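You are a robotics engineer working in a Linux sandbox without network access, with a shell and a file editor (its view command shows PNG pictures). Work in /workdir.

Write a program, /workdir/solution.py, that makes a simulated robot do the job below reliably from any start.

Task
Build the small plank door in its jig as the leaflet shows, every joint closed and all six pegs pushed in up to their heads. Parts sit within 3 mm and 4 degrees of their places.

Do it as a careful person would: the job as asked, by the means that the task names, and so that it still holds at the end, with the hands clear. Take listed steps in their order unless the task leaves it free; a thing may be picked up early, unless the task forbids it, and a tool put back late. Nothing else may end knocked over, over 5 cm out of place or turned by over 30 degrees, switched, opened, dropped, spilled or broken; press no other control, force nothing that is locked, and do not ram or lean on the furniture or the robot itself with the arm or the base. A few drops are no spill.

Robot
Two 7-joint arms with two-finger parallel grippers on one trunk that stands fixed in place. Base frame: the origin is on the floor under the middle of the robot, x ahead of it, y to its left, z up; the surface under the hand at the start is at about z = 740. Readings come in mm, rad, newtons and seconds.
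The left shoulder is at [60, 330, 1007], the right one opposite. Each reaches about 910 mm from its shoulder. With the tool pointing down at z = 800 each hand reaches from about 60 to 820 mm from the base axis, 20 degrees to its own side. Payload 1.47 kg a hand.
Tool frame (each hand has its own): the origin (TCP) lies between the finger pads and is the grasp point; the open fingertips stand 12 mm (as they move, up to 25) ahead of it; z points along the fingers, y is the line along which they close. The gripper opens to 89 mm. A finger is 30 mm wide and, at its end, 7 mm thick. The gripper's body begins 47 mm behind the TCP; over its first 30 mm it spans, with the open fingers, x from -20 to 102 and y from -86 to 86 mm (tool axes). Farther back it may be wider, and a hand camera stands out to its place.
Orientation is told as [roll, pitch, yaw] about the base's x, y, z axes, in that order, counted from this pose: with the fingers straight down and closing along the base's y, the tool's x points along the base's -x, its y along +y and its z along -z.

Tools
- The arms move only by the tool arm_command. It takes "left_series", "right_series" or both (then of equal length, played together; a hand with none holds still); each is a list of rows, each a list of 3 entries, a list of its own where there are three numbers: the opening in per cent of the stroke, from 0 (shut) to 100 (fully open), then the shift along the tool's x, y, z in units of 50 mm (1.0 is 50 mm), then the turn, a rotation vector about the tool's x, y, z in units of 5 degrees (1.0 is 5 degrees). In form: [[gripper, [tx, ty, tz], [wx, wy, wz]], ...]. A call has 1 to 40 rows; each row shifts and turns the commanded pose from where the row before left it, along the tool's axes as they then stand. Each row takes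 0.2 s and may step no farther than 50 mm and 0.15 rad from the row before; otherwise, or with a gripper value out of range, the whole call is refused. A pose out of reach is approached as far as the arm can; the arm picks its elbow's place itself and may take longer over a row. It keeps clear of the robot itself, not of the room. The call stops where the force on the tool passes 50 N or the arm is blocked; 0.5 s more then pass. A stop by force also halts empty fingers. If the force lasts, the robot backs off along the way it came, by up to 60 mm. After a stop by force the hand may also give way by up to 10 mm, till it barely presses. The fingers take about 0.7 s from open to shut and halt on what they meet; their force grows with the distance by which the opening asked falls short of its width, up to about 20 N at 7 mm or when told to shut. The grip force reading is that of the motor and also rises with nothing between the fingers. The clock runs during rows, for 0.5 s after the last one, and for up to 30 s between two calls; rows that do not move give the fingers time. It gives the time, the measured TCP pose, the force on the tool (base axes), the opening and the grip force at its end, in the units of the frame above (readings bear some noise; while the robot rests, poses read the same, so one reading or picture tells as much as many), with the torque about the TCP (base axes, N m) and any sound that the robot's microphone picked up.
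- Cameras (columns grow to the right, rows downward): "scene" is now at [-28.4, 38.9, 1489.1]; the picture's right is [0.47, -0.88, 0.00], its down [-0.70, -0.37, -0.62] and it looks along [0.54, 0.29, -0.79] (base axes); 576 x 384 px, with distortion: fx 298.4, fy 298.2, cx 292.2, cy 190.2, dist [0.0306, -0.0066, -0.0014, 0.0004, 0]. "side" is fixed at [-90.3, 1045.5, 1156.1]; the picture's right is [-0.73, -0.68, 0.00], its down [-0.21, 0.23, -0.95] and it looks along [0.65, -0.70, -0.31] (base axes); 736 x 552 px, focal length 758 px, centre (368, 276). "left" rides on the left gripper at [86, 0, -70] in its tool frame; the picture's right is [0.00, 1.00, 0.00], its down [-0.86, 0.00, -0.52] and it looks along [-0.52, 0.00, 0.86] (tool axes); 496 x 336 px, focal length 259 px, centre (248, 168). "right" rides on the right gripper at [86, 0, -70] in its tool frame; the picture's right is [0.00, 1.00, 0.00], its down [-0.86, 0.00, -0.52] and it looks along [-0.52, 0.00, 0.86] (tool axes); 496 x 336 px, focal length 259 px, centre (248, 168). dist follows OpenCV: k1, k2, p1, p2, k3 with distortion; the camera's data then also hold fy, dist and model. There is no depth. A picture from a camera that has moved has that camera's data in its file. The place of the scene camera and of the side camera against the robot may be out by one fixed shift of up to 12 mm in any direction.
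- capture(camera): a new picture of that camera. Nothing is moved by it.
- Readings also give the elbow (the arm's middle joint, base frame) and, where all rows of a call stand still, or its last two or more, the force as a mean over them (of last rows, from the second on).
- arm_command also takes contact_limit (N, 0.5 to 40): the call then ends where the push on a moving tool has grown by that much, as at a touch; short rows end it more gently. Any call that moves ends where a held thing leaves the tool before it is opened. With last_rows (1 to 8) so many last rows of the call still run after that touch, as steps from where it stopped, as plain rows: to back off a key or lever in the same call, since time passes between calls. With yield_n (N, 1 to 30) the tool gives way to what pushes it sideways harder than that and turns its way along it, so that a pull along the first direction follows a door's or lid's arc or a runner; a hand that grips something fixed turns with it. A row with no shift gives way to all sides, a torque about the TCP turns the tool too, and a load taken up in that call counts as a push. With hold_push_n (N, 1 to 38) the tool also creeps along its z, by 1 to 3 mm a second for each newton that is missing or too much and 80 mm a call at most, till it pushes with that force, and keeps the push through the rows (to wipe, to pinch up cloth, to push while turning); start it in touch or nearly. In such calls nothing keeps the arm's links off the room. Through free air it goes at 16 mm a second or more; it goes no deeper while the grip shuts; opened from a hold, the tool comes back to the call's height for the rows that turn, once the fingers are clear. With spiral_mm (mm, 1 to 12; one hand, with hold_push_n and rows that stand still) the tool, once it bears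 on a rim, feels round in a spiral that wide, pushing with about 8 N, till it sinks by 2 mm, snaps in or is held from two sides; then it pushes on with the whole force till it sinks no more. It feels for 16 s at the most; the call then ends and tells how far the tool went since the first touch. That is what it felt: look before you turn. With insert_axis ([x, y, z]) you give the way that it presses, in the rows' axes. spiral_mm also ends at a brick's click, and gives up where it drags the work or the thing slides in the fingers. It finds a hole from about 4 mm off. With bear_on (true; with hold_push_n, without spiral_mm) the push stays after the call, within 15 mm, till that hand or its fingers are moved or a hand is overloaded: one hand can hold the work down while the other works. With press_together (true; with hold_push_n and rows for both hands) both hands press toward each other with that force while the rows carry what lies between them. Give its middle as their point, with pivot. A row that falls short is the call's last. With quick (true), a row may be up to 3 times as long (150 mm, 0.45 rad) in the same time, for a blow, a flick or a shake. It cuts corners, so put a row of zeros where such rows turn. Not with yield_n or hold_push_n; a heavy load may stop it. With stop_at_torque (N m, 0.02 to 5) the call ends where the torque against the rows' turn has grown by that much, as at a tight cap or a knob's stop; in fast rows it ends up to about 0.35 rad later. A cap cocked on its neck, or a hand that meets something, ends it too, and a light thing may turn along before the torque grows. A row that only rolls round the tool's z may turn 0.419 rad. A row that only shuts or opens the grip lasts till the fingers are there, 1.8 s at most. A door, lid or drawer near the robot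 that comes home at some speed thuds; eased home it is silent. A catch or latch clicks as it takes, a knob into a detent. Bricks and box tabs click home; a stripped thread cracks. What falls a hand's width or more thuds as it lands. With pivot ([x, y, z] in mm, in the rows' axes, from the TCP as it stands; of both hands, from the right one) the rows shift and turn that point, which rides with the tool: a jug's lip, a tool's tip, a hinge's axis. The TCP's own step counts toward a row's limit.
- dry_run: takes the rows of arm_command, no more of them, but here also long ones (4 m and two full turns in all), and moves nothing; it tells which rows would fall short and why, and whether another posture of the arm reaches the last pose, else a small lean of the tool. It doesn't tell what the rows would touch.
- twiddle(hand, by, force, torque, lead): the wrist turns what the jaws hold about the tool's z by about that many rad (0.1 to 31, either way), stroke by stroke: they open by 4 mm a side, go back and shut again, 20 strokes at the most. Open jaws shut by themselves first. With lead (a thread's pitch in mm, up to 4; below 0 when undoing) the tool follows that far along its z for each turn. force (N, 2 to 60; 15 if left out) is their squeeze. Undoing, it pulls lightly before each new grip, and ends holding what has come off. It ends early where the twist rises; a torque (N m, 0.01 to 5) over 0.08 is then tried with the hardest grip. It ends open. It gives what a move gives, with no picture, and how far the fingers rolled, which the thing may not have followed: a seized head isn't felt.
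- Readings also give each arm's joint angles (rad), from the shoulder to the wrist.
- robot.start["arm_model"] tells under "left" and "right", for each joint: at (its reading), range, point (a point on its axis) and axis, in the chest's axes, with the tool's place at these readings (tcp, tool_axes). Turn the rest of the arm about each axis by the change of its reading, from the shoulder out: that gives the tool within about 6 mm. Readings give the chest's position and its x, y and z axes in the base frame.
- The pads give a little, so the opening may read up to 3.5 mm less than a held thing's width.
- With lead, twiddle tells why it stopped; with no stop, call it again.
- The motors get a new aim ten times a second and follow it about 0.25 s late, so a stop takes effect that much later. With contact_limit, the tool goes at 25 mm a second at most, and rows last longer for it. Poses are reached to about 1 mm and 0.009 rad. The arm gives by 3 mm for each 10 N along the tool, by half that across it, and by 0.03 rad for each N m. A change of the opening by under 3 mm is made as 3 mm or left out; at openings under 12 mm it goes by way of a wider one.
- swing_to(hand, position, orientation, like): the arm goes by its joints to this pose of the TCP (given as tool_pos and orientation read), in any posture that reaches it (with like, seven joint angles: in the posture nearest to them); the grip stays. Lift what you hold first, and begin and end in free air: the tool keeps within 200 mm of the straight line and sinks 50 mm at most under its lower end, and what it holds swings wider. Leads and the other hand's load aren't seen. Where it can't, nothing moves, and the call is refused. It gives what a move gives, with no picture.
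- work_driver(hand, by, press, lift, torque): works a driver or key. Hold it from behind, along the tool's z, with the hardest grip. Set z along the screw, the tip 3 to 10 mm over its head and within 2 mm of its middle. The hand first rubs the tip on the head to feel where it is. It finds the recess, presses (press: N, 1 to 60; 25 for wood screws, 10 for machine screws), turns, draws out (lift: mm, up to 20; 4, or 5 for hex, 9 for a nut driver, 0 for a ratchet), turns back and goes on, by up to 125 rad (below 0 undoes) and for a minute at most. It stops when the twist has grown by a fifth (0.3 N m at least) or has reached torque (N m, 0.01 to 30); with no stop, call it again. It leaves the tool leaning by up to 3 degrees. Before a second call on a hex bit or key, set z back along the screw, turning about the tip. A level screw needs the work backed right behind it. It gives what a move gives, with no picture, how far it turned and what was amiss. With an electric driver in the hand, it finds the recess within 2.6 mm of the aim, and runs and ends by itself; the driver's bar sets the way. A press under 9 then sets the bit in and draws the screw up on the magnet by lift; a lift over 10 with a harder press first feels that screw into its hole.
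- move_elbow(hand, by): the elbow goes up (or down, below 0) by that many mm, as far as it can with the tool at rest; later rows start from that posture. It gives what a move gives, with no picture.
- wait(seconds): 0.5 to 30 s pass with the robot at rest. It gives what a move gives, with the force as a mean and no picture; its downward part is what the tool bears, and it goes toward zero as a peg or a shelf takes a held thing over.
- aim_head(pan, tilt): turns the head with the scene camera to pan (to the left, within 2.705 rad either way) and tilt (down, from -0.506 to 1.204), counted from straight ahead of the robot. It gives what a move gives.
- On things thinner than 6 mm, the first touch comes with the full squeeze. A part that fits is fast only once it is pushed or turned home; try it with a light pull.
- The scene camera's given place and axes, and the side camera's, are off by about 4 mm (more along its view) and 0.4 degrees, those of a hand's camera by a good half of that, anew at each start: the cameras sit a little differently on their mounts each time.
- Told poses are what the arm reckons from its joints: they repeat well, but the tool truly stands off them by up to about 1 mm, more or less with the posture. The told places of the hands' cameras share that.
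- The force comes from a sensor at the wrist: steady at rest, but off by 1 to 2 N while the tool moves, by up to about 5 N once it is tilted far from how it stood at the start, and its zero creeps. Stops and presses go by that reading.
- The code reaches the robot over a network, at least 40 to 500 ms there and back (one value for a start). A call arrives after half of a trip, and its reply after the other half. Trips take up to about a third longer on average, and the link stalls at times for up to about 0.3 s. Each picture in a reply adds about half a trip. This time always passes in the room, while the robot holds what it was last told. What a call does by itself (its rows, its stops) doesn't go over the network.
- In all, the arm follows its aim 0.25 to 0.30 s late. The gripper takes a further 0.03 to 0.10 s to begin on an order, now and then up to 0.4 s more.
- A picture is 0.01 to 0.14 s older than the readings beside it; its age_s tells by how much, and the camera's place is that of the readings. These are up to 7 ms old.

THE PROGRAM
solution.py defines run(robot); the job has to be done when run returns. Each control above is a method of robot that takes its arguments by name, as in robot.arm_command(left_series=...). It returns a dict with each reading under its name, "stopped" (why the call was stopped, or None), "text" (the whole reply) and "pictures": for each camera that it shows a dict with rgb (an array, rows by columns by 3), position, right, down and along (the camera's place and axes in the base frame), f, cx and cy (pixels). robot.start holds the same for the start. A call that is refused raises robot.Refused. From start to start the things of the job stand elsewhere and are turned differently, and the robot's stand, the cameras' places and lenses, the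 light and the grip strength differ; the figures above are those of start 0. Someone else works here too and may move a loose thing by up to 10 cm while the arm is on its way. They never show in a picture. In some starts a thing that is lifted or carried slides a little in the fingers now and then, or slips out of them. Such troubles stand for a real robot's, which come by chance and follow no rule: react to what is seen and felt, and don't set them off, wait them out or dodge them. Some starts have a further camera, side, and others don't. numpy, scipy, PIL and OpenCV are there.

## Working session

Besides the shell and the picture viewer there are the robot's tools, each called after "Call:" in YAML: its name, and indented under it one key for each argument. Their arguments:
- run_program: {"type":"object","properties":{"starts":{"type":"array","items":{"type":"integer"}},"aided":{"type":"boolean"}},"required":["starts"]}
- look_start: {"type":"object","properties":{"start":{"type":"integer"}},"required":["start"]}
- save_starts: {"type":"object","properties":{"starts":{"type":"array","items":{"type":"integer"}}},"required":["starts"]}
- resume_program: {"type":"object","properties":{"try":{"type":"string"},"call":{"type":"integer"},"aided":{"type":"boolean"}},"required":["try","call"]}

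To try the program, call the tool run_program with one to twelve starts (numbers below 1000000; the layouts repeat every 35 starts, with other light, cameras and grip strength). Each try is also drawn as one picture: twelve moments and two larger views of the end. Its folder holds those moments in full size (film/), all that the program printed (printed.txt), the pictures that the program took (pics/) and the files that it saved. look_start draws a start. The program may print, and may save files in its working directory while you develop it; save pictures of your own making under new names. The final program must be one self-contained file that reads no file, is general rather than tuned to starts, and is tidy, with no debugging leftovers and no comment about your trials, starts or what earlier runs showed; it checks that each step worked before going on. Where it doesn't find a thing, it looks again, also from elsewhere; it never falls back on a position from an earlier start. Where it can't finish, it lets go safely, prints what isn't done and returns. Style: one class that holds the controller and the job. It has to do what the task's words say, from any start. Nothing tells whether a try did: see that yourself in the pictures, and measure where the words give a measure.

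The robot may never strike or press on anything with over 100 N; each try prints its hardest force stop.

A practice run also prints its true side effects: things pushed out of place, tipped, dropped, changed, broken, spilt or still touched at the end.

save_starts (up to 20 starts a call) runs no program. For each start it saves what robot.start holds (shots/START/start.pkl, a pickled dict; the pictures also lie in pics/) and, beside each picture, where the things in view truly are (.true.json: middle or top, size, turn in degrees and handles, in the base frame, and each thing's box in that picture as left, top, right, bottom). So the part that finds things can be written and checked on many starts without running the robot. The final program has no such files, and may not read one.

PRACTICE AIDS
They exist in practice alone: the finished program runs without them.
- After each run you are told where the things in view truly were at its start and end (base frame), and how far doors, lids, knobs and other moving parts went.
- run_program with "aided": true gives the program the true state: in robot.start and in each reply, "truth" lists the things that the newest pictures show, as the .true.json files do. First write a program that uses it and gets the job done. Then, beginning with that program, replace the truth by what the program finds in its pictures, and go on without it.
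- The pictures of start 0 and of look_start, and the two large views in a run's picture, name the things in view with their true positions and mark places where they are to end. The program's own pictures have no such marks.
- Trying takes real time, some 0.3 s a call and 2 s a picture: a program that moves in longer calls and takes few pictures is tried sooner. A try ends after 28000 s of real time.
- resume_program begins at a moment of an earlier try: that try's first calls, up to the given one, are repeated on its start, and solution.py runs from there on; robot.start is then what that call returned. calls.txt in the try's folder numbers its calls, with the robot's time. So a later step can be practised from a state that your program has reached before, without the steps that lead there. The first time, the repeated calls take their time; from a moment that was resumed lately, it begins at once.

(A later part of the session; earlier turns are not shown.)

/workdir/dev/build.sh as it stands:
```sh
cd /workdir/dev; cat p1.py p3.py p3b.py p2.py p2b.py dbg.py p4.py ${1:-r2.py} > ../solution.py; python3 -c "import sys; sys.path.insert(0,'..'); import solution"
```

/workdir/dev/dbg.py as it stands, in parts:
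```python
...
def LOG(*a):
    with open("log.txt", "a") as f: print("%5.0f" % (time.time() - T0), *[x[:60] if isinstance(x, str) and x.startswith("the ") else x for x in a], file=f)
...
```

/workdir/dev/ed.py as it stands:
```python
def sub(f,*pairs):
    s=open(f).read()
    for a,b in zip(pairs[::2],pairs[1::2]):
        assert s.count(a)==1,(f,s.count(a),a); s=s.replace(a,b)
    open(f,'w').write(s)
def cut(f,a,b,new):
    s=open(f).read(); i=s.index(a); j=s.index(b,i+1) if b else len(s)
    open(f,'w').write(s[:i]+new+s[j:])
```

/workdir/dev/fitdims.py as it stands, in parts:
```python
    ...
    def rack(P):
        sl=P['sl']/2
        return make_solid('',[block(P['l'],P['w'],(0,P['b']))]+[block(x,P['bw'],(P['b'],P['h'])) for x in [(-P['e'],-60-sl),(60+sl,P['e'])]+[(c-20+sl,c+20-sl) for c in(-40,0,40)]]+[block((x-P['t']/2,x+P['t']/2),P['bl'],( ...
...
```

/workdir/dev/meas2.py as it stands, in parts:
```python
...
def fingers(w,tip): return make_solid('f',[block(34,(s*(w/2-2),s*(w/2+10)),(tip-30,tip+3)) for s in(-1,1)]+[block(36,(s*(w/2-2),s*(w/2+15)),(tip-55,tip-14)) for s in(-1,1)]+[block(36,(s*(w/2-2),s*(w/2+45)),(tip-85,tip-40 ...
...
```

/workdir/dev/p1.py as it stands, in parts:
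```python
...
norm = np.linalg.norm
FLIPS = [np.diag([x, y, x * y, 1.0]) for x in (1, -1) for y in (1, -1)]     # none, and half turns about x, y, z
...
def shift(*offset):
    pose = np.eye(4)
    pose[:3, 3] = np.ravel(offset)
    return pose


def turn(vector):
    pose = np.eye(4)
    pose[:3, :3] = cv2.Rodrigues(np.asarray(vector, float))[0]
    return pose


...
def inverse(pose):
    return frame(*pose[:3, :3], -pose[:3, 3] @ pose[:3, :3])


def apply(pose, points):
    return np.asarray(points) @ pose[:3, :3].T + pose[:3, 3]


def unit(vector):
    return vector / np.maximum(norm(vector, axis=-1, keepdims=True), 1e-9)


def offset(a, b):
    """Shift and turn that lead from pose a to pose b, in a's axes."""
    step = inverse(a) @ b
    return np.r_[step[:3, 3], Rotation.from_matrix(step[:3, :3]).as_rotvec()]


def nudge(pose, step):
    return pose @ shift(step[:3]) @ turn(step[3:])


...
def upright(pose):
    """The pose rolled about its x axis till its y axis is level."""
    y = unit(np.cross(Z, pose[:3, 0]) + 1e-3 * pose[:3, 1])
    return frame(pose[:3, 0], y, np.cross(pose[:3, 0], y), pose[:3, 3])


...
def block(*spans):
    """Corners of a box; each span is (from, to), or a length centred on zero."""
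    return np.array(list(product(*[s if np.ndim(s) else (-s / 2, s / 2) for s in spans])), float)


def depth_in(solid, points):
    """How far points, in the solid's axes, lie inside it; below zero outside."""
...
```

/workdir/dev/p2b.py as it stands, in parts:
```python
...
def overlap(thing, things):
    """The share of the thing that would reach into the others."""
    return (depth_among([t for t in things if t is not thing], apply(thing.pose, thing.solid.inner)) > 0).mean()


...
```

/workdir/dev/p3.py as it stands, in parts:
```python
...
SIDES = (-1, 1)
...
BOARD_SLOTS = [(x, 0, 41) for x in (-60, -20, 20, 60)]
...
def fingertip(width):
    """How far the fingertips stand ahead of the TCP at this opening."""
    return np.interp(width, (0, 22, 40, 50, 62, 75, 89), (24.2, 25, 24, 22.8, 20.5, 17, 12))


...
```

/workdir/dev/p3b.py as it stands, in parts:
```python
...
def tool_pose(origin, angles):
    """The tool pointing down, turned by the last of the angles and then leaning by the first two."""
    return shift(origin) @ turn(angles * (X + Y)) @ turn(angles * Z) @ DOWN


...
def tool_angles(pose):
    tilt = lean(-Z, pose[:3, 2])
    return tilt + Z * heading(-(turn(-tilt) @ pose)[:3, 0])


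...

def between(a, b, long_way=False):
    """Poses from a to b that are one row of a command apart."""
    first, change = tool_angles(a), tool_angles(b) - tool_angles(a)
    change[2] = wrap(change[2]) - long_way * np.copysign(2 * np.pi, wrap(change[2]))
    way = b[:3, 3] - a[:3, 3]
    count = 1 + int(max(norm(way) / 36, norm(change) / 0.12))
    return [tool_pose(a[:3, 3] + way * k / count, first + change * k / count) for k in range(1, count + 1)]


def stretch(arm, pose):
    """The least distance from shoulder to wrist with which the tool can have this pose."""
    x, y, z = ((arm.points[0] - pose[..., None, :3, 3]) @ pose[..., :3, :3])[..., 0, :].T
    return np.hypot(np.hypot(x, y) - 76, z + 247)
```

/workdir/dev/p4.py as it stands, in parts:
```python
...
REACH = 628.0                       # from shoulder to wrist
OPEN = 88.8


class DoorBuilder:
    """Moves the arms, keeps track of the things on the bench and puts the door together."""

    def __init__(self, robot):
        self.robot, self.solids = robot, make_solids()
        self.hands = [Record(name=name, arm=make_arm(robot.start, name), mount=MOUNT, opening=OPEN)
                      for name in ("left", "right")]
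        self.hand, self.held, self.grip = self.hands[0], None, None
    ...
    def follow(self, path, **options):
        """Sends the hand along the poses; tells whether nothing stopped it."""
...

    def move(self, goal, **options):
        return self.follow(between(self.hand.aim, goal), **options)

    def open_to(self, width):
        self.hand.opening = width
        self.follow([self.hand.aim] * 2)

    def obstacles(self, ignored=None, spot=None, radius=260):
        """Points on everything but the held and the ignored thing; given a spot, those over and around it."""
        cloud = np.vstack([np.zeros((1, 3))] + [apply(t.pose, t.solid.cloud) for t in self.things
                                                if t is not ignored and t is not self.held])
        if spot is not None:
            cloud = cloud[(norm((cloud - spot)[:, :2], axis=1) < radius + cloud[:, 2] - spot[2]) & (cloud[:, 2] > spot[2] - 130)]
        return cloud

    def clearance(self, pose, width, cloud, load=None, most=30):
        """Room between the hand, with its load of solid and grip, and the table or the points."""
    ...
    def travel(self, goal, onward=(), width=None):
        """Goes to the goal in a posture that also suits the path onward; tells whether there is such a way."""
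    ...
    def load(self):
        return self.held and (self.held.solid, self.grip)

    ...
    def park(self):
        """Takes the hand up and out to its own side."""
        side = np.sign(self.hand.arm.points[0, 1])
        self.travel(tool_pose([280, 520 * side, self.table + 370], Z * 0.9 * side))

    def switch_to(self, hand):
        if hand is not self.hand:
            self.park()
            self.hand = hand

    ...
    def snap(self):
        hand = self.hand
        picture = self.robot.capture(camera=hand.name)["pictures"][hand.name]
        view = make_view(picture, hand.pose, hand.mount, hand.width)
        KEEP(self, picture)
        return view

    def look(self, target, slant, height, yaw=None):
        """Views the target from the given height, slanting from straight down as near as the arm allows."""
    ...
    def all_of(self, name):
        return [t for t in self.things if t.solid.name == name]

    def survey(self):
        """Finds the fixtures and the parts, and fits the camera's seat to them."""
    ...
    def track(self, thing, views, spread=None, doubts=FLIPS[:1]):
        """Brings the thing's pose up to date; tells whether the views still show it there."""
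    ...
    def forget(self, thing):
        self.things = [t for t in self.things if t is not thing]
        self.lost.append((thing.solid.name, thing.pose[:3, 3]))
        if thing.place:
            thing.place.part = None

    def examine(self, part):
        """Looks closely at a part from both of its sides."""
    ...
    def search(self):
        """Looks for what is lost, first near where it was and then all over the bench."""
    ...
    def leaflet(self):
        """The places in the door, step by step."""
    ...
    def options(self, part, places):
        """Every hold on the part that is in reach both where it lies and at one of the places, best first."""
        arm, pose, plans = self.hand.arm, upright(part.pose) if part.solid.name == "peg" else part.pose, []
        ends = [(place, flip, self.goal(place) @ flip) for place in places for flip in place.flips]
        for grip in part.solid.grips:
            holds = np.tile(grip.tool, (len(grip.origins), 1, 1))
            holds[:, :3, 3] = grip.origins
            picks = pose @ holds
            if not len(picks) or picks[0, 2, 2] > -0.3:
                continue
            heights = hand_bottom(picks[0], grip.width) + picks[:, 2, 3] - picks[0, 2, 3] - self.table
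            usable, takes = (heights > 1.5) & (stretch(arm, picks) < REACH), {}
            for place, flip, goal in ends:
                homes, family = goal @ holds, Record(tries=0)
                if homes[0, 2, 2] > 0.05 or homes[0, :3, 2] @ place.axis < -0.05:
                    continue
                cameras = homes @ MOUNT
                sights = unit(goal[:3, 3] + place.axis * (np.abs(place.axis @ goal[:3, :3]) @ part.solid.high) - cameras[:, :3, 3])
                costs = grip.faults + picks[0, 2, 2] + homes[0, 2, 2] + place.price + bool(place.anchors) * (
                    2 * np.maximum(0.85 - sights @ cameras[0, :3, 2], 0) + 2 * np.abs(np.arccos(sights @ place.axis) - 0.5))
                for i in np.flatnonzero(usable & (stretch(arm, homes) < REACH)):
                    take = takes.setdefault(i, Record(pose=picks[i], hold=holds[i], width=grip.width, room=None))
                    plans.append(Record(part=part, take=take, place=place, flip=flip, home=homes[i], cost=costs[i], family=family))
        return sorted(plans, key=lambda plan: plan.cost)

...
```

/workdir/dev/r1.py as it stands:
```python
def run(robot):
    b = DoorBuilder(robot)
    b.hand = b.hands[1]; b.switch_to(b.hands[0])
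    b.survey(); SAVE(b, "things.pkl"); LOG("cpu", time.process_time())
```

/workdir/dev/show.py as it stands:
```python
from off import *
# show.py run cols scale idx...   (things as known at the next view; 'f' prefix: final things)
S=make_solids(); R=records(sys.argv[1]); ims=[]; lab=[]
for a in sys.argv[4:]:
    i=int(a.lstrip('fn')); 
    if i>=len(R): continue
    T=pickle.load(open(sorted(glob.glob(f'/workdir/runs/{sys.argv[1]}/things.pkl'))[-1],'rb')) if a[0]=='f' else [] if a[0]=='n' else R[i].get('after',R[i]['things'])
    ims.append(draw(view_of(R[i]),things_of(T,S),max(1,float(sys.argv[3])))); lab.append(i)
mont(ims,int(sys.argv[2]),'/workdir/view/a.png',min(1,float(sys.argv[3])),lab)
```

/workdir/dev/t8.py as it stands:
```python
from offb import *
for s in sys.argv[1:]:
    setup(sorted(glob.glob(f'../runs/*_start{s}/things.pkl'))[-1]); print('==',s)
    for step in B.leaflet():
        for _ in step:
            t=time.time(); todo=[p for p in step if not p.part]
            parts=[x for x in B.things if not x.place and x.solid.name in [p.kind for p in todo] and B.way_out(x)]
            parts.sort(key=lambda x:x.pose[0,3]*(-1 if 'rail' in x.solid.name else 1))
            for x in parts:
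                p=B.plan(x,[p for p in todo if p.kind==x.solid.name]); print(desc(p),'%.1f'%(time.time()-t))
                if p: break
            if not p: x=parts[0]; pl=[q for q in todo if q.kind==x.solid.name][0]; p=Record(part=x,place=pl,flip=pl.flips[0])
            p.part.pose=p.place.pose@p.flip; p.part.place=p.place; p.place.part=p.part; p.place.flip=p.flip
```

```bash
cd /workdir/dev && python3 - <<'E'
from ed import *
sub('p3b.py','def between(a, b, long_way=False):','def between(a, b, long_way=False, step=36):','norm(way) / 36','norm(way) / step')
sub('p4.py','''    def move(self, goal, **options):
        return self.follow(between(self.hand.aim, goal), **options)
''','''    def feel(self, goal, force, step=4.5):
        """Goes slowly toward the goal till it meets that force; tells whether it got there."""
        return self.follow(between(self.hand.aim, goal, step=step), contact_limit=force)
''',"        for grip in part.solid.grips:\n","""        grips = part.solid.grips
        if self.held:
            pose, hold = part.pose, inverse(self.grip)
            grips = [Record(tool=hold, width=self.hand.width, origins=hold[None, :3, 3], faults=np.zeros(1))]
        for grip in grips:
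""","picks[0, 2, 2] > -0.3:","picks[0, 2, 2] > -0.3 and not self.held:")
open('p4.py','a').write('''    def spots(self, part):
        """Free places where the part can be put down, to be taken anew."""
        name, jig, others = part.solid.name, self.jig.pose, [t for t in self.things if t is not part]

        def spot(pose, price=0, gates=(0,), axis=-Z, flips=FLIPS):
            return Record(kind=None, pose=pose, flips=flips, gates=gates, anchors=(), axis=axis, slide=0, price=price)

        if name == "board":
            spots = [spot(rack.pose @ shift(slot), slot[0] / 50, (16,)) for rack in self.all_of("rack") for slot in BOARD_SLOTS]
            return [s for s in spots if overlap(Record(solid=part.solid, pose=s.pose), others) < 0.1]
        lying = turn(Y * np.pi / 2 * ("rail" in name))
        height = np.abs(lying[2, :3]) @ part.solid.high
        cloud, spots = self.obstacles(part)[::4], []
        for x, y, yaw in product(range(-190, 120, 50), range(-160, 560, 50), np.radians(np.arange(0, 180, 30))):
            pose = jig @ shift(x, y, height) @ turn(Z * yaw) @ lying
            room = -depth_in(part.solid, apply(inverse(pose), cloud * (X + Y) + Z * pose[2, 3])).max()
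            if room > 20 and apply(inverse(jig) @ pose, part.solid.cloud)[:, 0].min() > -250:
                out = (pose[:3, 3] - self.hands[0].arm.points[0]) * (X + Y)
                askew = 1 - abs(unit(out) @ pose[:3, np.argmax(part.solid.high)])
                spots.append(spot(pose, abs(norm(out) - 500) / 100 + 40 / min(room, 60) + askew * ("rail" in name)))
        return sorted(spots, key=lambda s: s.price)[:30:3]

    # ------------------------------------------------------------ handling

    def take(self, plan):
        """Picks the part up as planned."""
        hand, part, take = self.hand, plan.part, plan.take
        if not (self.travel(plan.above, plan.path, max(take.opening, 70)) or self.travel(plan.above, plan.path, take.opening)):
            raise RuntimeError("there is no way to the " + part.solid.name)
        for height in (60, 0):
            if not self.track(part, [self.snap()], FINE):
                raise RuntimeError(f"the {part.solid.name} isn't where it was")
            if height:
                self.open_to(take.opening)
                if not self.feel(pick_pose(part) @ take.hold, 8):
                    raise RuntimeError("the fingers met something beside the " + part.solid.name)
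        miss = offset(pick_pose(part) @ take.hold, hand.pose)
        self.open_to(0)
        if not -5 < hand.width - take.width < 4:
            self.open_to(take.opening)
            raise RuntimeError(f"the fingers didn't get the {part.solid.name}")
        self.held, self.grip = part, inverse(nudge(take.hold, miss * (1, 0, 1, 0, 1, 0)))
        start = hand.aim
        for pose in plan.out:
            if not self.feel(shift(pose[:3, 3] - take.pose[:3, 3]) @ start, 25):
                raise RuntimeError(f"the {part.solid.name} didn't come free")

    def check_grip(self):
        """Looks how the held part sits in the fingers; gives the view."""
        view, across = self.snap(), np.abs(self.grip[1, :3]) > 0.7
        if not self.track(self.held, [view], np.r_[np.where(across, 0.5, 5), np.where(across, 0.08, 0.008)]):
            raise RuntimeError(f"the {self.held.solid.name} isn't in the fingers as it should be")
        self.grip = inverse(self.hand.pose) @ self.held.pose
        return view

    def deliver(self, plan):
        """Takes the held part to its place, feels it in and lets go."""
        hand, part, place = self.hand, plan.part, plan.place
        sideways = np.array([np.cross(place.pose[:3, 1], place.axis), place.pose[:3, 1]])

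        def at(level):
            return shift(aside - place.axis * level) @ self.goal(place) @ plan.flip @ inverse(self.grip)

        def level_now():
            return (self.goal(place)[:3, 3] - part.pose[:3, 3]) @ place.axis

        aside = np.zeros(3)
        self.check_grip()
        if not self.travel(at(place.gates[0] + 30), between(at(place.gates[0] + 30), at(plan.short))):
            raise RuntimeError(f"there is no way to the place of the {part.solid.name}")
        self.check_grip()
        for gate in place.gates:
            self.feel(at(gate + 6), 8)
            view = self.check_grip()
            for other, _ in place.anchors:
                self.track(other.part, [view], FINE)
            for probe in PROBES if gate else ():
                aside = probe @ sideways
                self.follow(between(hand.aim, shift(place.axis * min(level_now() - gate - 4, 0)) @ hand.aim) + [at(gate + 4)])
                ok = self.feel(at(gate - 7), 6, 1)
                LOG("  probe", gate, probe, ok, "level %.1f" % level_now())
                if level_now() < gate - 4.5:
                    break
            else:
                if gate:
                    raise RuntimeError(f"the {part.solid.name} doesn't enter its place")
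        self.feel(at(plan.short + 4), 14, 2.5)
        self.feel(at(plan.short - 3 * (plan.short == 0)), 14 if place.kind else 4, 1)
        LOG("  home level %.1f short %d" % (level_now(), plan.short))
        self.held = None
        self.open_to(plan.take.opening)
        self.feel(shift(-place.axis * (place.gates[0] - plan.short + 35)) @ hand.aim, 15)
        part.pose = self.goal(place) @ plan.flip
        if place.kind:
            part.place, place.part, place.flip = place, part, plan.flip

    def inspect(self, place):
        """Looks at a part in the door; gives how far it stands out of its place."""
        part = place.part
        views = [view for s in SIDES for view in self.look(part.pose[:3, 3], (0.6, 0.35 * s), 170 + 0.4 * part.solid.high.max())]
        for other, _ in place.anchors:
            self.track(other.part, views, 3 * FINE)
        outward = -place.axis @ part.pose[:3, :3]
        if not self.track(part, views, 3 * FINE, [shift(outward * d) for d in np.arange(0, min(place.gates[0], 40), 4)]):
            self.forget(part)
            raise RuntimeError(f"the {part.solid.name} isn't in its place")
        LOG("  inspect", offset(self.goal(place), part.pose @ place.flip) * (1, 1, 1, 57, 57, 57))
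        return (self.goal(place)[:3, 3] - part.pose[:3, 3]) @ place.axis

    def press(self, place):
        """Pushes a part home with the tips of the shut fingers."""
        hand, part, goal = self.hand, place.part, self.goal(place)
        spot = goal[:3, 3] - place.axis * (np.abs(place.axis @ goal[:3, :3]) @ part.solid.high)
        cloud, tips = self.obstacles(part, spot), block(30, 14, (0, fingertip(0)))
        poses = [self.jig.pose @ tool_pose((0, 0, 0), np.radians(a))
                 for a in product((0, -15, 15), (0, -20, -35, -50), (-90, 90, 0, 180))]
        gap = (goal[:3, 3] - part.pose[:3, 3]) @ place.axis
        for pose in sorted(poses, key=lambda p: round(-p[:3, 2] @ place.axis + abs(p[:3, 1] @ place.axis), 2)):
            corners = apply(pose, tips)
            pose = shift(spot - corners[corners @ place.axis > (corners @ place.axis).max() - 1].mean(0)) @ pose
            near, far = (shift(-place.axis * (gap + d)) @ pose for d in (6, 35))
            if stretch(hand.arm, pose) < REACH and self.clearance(pose, 0, cloud) > 2 and self.travel(far, between(far, pose), 0):
                self.feel(near, 8)
                self.feel(shift(place.axis * 10) @ pose, 28 if place.kind == "peg" else 20, 1)
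                LOG("  pressed", (pose[:3, 3] - hand.pose[:3, 3]) @ place.axis)
                self.follow(between(hand.aim, far, step=10))
                return

    def recover(self):
        """After a setback: gets the hand clear and empty."""
        hand = self.hand
        if self.held and hand.width < 3:
            part, self.held = self.held, None
            self.forget(part)
        cloud = self.obstacles()
        for _ in range(8):
            if self.clearance(hand.aim, hand.width, cloud, self.load()) > 22:
                break
            self.feel(shift(0, 0, 25) @ hand.aim, 15)
        if self.held:
            plan = self.plan(self.held, self.spots(self.held))
            if plan:
                self.deliver(plan)

    def advance(self, places):
        """Fills one of the places, or makes that easier by moving a part."""
        parts = [t for t in self.things if not t.place and t.solid.name in [p.kind for p in places]]
        parts.sort(key=lambda t: t.pose[0, 3] * (-1 if "rail" in t.solid.name else 1))
        for part in parts:
            fitting = [p for p in places if p.kind == part.solid.name]
            if self.plan(part, fitting):
                self.examine(part)
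                plan = not self.lost and self.plan(part, fitting)
                if plan:
                    LOG("PLAN", DESC(plan))
                    self.take(plan)
                    self.deliver(plan)
                    if self.inspect(plan.place) > 1.2:
                        self.press(plan.place)
                        self.inspect(plan.place)
                return
        raise RuntimeError("no part can be taken")

    def build(self):
        self.hand = self.hands[1]
        self.switch_to(self.hands[0])
        self.survey()
        setbacks = 0
        for step in self.leaflet():
            while places := [place for place in step if not place.part]:
                try:
                    self.search()
                    self.advance(places)
                except RuntimeError as error:
                    LOG("SETBACK", error)
                    setbacks += 1
                    if setbacks > 2:
                        return
                    self.recover()
        self.park()


''')
sub('p4.py','upright(part.pose) if part.solid.name == "peg" else part.pose','pick_pose(part)','''OPEN = 88.8

''','''OPEN = 88.8
FINE = np.array((0.7, 0.7, 0.7, 0.008, 0.008, 0.008))       # the doubt about a pose that was seen well
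PROBES = np.array([(0, 0), (2, 0), (-2, 0), (0, 2), (0, -2), (2.5, 2.5), (-2.5, 2.5), (-2.5, -2.5), (2.5, -2.5)])


def pick_pose(part):
    """The part's pose once the fingers have squared it; a peg turns freely."""
    return upright(part.pose) if part.solid.name == "peg" else part.pose

''')
open('dbg.py','a').write('''def DESC(p): return '%s at %s -> %s cost %.1f ease %.2f w %g/%g pick %s home %s short %d grip %s n%d'%(p.part.solid.name,p.part.pose[:3,3].round(),p.place.pose[:3,3].round(),p.cost,p.ease,p.take.width,p.take.opening,np.degrees(tool_angles(p.take.pose)).round(),np.degrees(tool_angles(p.home)).round(),p.short,(p.home[:3,3]-p.place.pose[:3,3]).round(),len(p.path))


''')
open('r2.py','w').write('''def run(robot):
    DoorBuilder(robot).build()
    LOG("cpu", time.process_time())
''')
E
sh build.sh
```

```text
(no output)
```

Call:
run_program:
  starts: [5,28]

```text
start 5: the program crashed; ended at 3 s after 1 calls; force stops 0; side effects: none; picture: runs/011_start5/film.png
truly, at the start (base frame, mm): door stile middle [468.0, 372.0, 760.0], turned 103.0 degrees; door stile middle [377.0, 340.0, 760.0], turned -90.0 degrees; end rail middle [314.0, 596.0, 751.0], turned 171.0 degrees; middle rail middle [770.0, 706.0, 761.0], turned 114.0 degrees; end rail middle [633.0, 699.0, 754.0], turned -102.0 degrees; door board middle [512.0, 20.0, 781.0], turned -90.0 degrees; door board middle [552.0, 20.0, 781.0], turned -90.0 degrees; door board middle [592.0, 20.0, 781.0], turned -90.0 degrees; door board middle [632.0, 20.0, 781.0], turned -90.0 degrees; oak peg middle [420.0, 679.0, 767.0], turned -90.0 degrees; oak peg middle [420.0, 641.0, 767.0], turned -90.0 degrees; oak peg middle [420.0, 603.0, 767.0], turned -90.0 degrees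; oak peg middle [420.0, 59.0, 767.0], turned -90.0 degrees; oak peg middle [420.0, 21.0, 767.0], turned -90.0 degrees; oak peg middle [420.0, -17.0, 767.0], turned -90.0 degrees; brass lever middle [520.0, -149.0, 759.0], turned -90.0 degrees
truly, at the end (base frame, mm): door stile middle [468.0, 372.0, 760.0], turned 103.0 degrees; door stile middle [377.0, 340.0, 760.0], turned -90.0 degrees; end rail middle [314.0, 596.0, 751.0], turned 171.0 degrees; middle rail middle [770.0, 706.0, 761.0], turned 114.0 degrees; end rail middle [633.0, 699.0, 754.0], turned -102.0 degrees; door board middle [512.0, 20.0, 781.0], turned -90.0 degrees; door board middle [552.0, 20.0, 781.0], turned -90.0 degrees; door board middle [592.0, 20.0, 781.0], turned -90.0 degrees; door board middle [632.0, 20.0, 781.0], turned -90.0 degrees; oak peg middle [420.0, 679.0, 767.0], turned -90.0 degrees; oak peg middle [420.0, 641.0, 767.0], turned -90.0 degrees; oak peg middle [420.0, 603.0, 767.0], turned -90.0 degrees; oak peg middle [420.0, 59.0, 767.0], turned -90.0 degrees; oak peg middle [420.0, 21.0, 767.0], turned -90.0 degrees; oak peg middle [420.0, -17.0, 767.0], turned -90.0 degrees; brass lever middle [520.0, -149.0, 759.0], turned -90.0 degrees
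Traceback (most recent call last):
  File "solution.py", line 1331, in run
    DoorBuilder(robot).build()
    ~~~~~~~~~~~~~~~~~~~~~~~~^^
  File "solution.py", line 1313, in build
    self.switch_to(self.hands[0])
    ~~~~~~~~~~~~~~^^^^^^^^^^^^^^^
  File "solution.py", line 876, in switch_to
    self.park()
    ~~~~~~~~~^^
  File "solution.py", line 872, in park
    self.travel(tool_pose([280, 520 * side, self.table + 370], Z * 0.9 * side))
    ~~~~~~~~~~~^^^^^^^^^^^^^^^^^^^^^^^^^^^^^^^^^^^^^^^^^^^^^^^^^^^^^^^^^^^^^^^^
  File "solution.py", line 841, in travel
    if not self.follow(way):
           ~~~~~~~~~~~^^^^^
  File "solution.py", line 733, in follow
    reply = self.robot.arm_command(**{hand.name + "_series": rows}, **options)
Refused: 100.22522522522523 is not a number from 0 to 100

start 28: the program did not end by itself; ended at 37695 s after 17100 calls; force stops 0; side effects: none; picture: runs/011_start28/film.png
truly, at the start (base frame, mm): 
truly, at the end (base frame, mm):
```

```bash
cd /workdir; du -sh runs/011_start28; grep -n "missing" runs/011_start28/log.txt | head -2; sed -n '/missing/,$p' runs/011_start28/log.txt | grep -v "   move\|   view\|   swing" | cut -c1-190 | head -90
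```

```text
3.9G	runs/011_start28
58:  111 missing [] mount [-1.26  0.28  1.87  4.2  -2.25  1.23]
  111 missing [] mount [-1.26  0.28  1.87  4.2  -2.25  1.23]
  128   track stile 279 [0.85 0.57] [350.77 275.78 760.5 ] [-0.3  -0.98  0.09 -0.17 -0.05 -0.03]
  128   track stile 572 [0.9  0.76] [449.6  313.35 760.01] [ 0.28 -1.03 -0.73  0.12 -0.06 -0.04]
  128   track middle rail 182 [0.64] [669.36 547.63 753.67] [ 1.15 -1.03 -1.44 -0.02 -0.02  0.12]
  128   track end rail 164 [0.7  0.59] [361.72 629.98 750.74] [ 1.01  0.46  2.28  0.26 -0.37  0.57]
  128   track board unseen 9
  128   track board unseen 19
  128   track peg unseen 0
  129 PLAN stile at [450. 313. 760.] -> [572. 339. 791.] cost -1.7 ease 1.00 w 22/36 pick [ -0.  -0. -98.] home [-0.  0. 90.] short 0 grip [ 0.  0. 12.] n38
  135   track stile 200 [0.87] [449.98 313.23 760.27] [-0.4   0.06  0.26 -0.07 -0.07  0.04]
  138   track stile 99 [0.66] [450.08 313.1  760.89] [-0.12  0.11  0.62 -0.15 -0.05  0.  ]
  144   track stile 81 [0.64] [449.46 313.74 835.44] [ 0.02 -0.47  0.15 -0.23 -0.03  0.02]
  151   track stile 81 [0.73] [571.98 338.49 843.66] [-0.01 -0.04  0.12 -0.04  0.    0.01]
  153   track stile 81 [0.69] [571.5  338.8  820.47] [ 0.01 -0.09  0.12  0.09 -0.01 -0.01]
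  156   probe 24 [0. 0.] True level 16.4
  160   home level 1.2 short 0
  167   track stile 502 [0.9  0.47 0.42 0.4  0.37 0.29] [570.99 339.78 790.85] [-0.79  0.96  0.08  0.23 -0.02  0.15]
  167   inspect [-0.79  0.96  0.08  0.23 -0.02  0.15]
  187   track middle rail 373 [0.81] [669.1  547.19 754.67] [-0.98  0.    0.56 -0.05  0.22 -0.63]
  197 PLAN middle rail at [669. 547. 755.] -> [572. 339. 871.] cost 0.6 ease 0.50 w 50/64 pick [  33.  -18. -120.] home [ -0. -50.  -0.] short 0 grip [-18.   1.  -5.] n52
  206   track middle rail 72 [0.83] [669.89 546.51 754.68] [-0.    1.02  0.2   0.06  0.05 -0.06]
  209   track middle rail 61 [0.71] [669.7  546.46 754.55] [ 0.13 -0.13  0.13 -0.08 -0.02  0.01]
  215   track middle rail 46 [0.69] [670.27 546.71 828.42] [ 1.02 -0.06 -0.32 -0.04  1.42 -0.01]
  226   track middle rail 46 [0.71] [571.69 340.42 939.66] [ 0.35  0.01 -0.22 -0.02  0.09 -0.  ]
  229   track middle rail 46 [0.69] [570.74 340.4  916.79] [ 0.16  0.    0.01 -0.01  0.14  0.01]
  229   track stile 113 [0.9] [570.88 339.79 790.69] [-0.11  0.01 -0.16 -0.05 -0.01  0.03]
  233   probe 39 [0. 0.] True level 33.1
  238   home level 0.3 short 0
  254   track stile 594 [0.88] [571.58 338.68 791.09] [ 0.71 -1.11  0.41 -0.11  0.14 -0.15]
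  254   track middle rail 354 [0.63 0.63 0.48 0.46 0.46 0.42 0.4  0.37 0.34 0.3 ] [571.34 338.99 870.84] [ 0.48 -0.74  0.15  0.07  0.28 -0.09]
  254   inspect [-0.28  0.34 -0.26  0.07  0.28 -0.09]
  264   track end rail 320 [0.74 0.78] [602.69 788.28 750.92] [  0.83  -0.02   0.06 179.06  -0.29   0.18]
  268 PLAN end rail at [603. 788. 751.] -> [571. 174. 871.] cost -0.1 ease 1.00 w 40/54 pick [-21. -56. 159.] home [ -0. -30.  -0.] short 0 grip [-18.  -0.  21.] n49
  274   track end rail 65 [0.79] [602.62 788.43 750.81] [ 0.11 -0.12  0.12  0.08  0.01  0.02]
  277   track end rail 65 [0.72] [602.66 788.66 750.62] [ 0.19 -0.23  0.04 -0.08  0.03  0.02]
  281   track end rail 47 [0.71] [602.15 789.5  824.07] [ 1.05  0.04  0.22 -0.05  1.41 -0.  ]
  288   track end rail 47 [0.68] [573.14 174.6  939.99] [ 2.86  0.05 -0.41  0.05 -0.92 -0.  ]
  290   track end rail 47 [0.68] [570.42 174.79 916.38] [ 0.29 -0.02 -0.18  0.    0.09  0.  ]
  290   track stile 154 [0.82] [571.64 338.96 791.1 ] [ 0.06  0.29  0.01 -0.01 -0.08 -0.01]
  293   probe 39 [0. 0.] True level 33.0
  297   home level 0.2 short 0
  305   track stile 410 [0.78] [571.43 339.02 790.27] [-0.21  0.05 -0.83 -0.07 -0.03  0.07]
  305   track end rail 306 [0.67 0.52 0.51 0.44 0.41 0.39 0.38 0.37 0.35 0.28] [571.6  174.7  870.15] [ 0.2   0.76 -0.75  0.07 -0.    0.01]
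  305   inspect [ 0.2   0.68 -0.14  0.07 -0.    0.01]
  321   track end rail 324 [0.74 0.75] [362.4  626.83 751.31] [ -0.58  -0.8   -3.11 178.75  -0.43  -0.21]
  321   track peg 52 [0. 0. 0. 0.] [420.44 601.71 767.37] [ 0.48  0.61 -0.7  -1.11 -0.4   0.75]
  322   track peg 52 [0. 0. 0. 0.] [420.47 639.55 767.46] [ 0.39  0.45 -0.57 -0.97 -0.78  0.65]
  322   track peg 72 [0. 0. 0. 0.] [420.42 677.2  767.2 ] [ 0.23  0.1  -0.78 -3.55 -0.15 -0.41]
  339   find peg 0.47 [607.69 427.31 762.79]
  352   find peg 0.34 [556.78 456.95 821.49]
  362   find peg 0.39 [571.31 495.24 813.74]
  429   find peg 0.47 [803.36 352.03 792.78]
  492   find peg 0.47 [803.06 351.17 791.89]
  558   find peg 0.50 [804.49 350.36 790.58]
  567   track end rail 325 [0.77 0.73] [362.46 628.02 752.25] [-0.93  0.03 -1.19  0.06 -0.09  0.12]
  576   find peg 0.38 [554.18 549.31 798.44]
  585   find peg 0.42 [556.68 671.11 762.58]
  596   find peg 0.43 [587.77 604.94 792.74]
  660   find peg 0.45 [ 599.24 -262.82  748.55]
  726   find peg 0.50 [802.9  352.21 791.08]
  791   find peg 0.39 [571.42 472.65 816.91]
  799   track end rail 327 [0.79 0.74] [362.43 628.01 751.65] [ 0.6  -0.03  0.02  0.07 -0.05 -0.09]
  808   find peg 0.38 [575.59 494.29 815.48]
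  817   find peg 0.39 [526.33 543.81 830.45]
  826   find peg 0.44 [579.81 605.57 791.32]
  888   find peg 0.00 [804.07 345.72 790.87]
  951   find peg 0.42 [804.53 286.22 794.84]
 1016   find peg 0.50 [ 511.98 -263.26  747.09]
 1025   track end rail 328 [0.78 0.74] [362.57 628.13 752.  ] [-0.36  0.13 -0.13 -0.    0.1   0.06]
 1034   find peg 0.40 [566.24 494.16 815.  ]
 1044   find peg 0.36 [593.06 673.68 759.48]
 1053   find peg 0.43 [553.96 597.26 827.81]
 1120   find peg 0.00 [805.73 346.64 788.77]
 1186   find peg 0.50 [804.08 345.92 791.07]
 1251   find peg 0.40 [ 498.33 -137.74  744.71]
 1262   track end rail 324 [0.77 0.74] [362.44 627.65 752.34] [-0.34 -0.11  0.48  0.01  0.    0.21]
 1274   find peg 0.42 [553.04 498.56 827.57]
 1290   find peg 0.43 [523.66 672.35 750.26]
 1384   find peg 0.44 [805.2  286.61 794.02]
 1487   find peg 0.45 [ 599.   -263.46  746.96]
 1509   track end rail 330 [0.77 0.72] [362.07 628.36 752.66] [-0.32 -0.4  -0.7  -0.1  -0.06 -0.22]
 1524   find peg 0.40 [592.35 497.88 786.83]
 1539   find peg 0.30 [547.72 674.82 752.04]
 1633   find peg 0.43 [803.79 300.5  794.74]
 1731   find peg 0.47 [ 598.98 -262.38  748.51]
 1742   track end rail 326 [0.78 0.73] [362.31 628.09 752.24] [ 0.43  0.25  0.27  0.03  0.1  -0.15]
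 1757   find peg 0.44 [557.76 513.68 825.62]
 1770   find peg 0.00 [512.04 671.39 749.81]
 1849   find peg 0.00 [798.64 355.11 778.64]
 1919   find peg 0.44 [ 599.64 -263.24  747.13]
```

```bash
cd /workdir; ls; ls dev; wc -l dev/*.py; du -sh runs/* | tail -30; df -h /workdir | tail -1
```

```text
dev
dump.py
mont.py
pics
runs
shots
solution.py
start0
view
base0.py
build.sh
c1.py
c2.py
dbg.py
e1.py
e2.py
e3.py
ed.py
fitdims.py
meas.py
meas2.py
off.py
offb.py
p1.py
p2.py
p2b.py
p3.py
p3b.py
p4.py
r1.py
r2.py
show.py
t1.py
t2.py
t3.py
t4.py
t5.py
t6.py
t7.py
t8.py
    37 dev/base0.py
    51 dev/c1.py
    23 dev/c2.py
    19 dev/dbg.py
    14 dev/e1.py
    29 dev/e2.py
    42 dev/e3.py
     8 dev/ed.py
    42 dev/fitdims.py
    38 dev/meas.py
    42 dev/meas2.py
    34 dev/off.py
    10 dev/offb.py
   162 dev/p1.py
   139 dev/p2.py
   168 dev/p2b.py
   120 dev/p3.py
    77 dev/p3b.py
   644 dev/p4.py
     4 dev/r1.py
     3 dev/r2.py
     9 dev/show.py
    10 dev/t1.py
     6 dev/t2.py
     6 dev/t3.py
    14 dev/t4.py
    37 dev/t5.py
    17 dev/t6.py
    17 dev/t7.py
    13 dev/t8.py
  1835 total
29M	runs/005_start1
26M	runs/006_start1
22M	runs/007_start0
24M	runs/007_start4
24M	runs/008_start0
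25M	runs/008_start11
24M	runs/008_start19
24M	runs/008_start21
25M	runs/008_start23
25M	runs/008_start25
25M	runs/008_start28
25M	runs/008_start3
25M	runs/008_start34
25M	runs/008_start4
25M	runs/008_start7
25M	runs/008_start8
12M	runs/009_start0
12M	runs/009_start19
15M	runs/010_start0
16M	runs/010_start19
16M	runs/010_start21
17M	runs/010_start23
17M	runs/010_start25
17M	runs/010_start28
17M	runs/010_start3
17M	runs/010_start34
17M	runs/010_start4
17M	runs/010_start8
3.9G	runs/011_start28
5.7M	runs/011_start5
/dev/vda        252G  6.1G   76G   8% /
```

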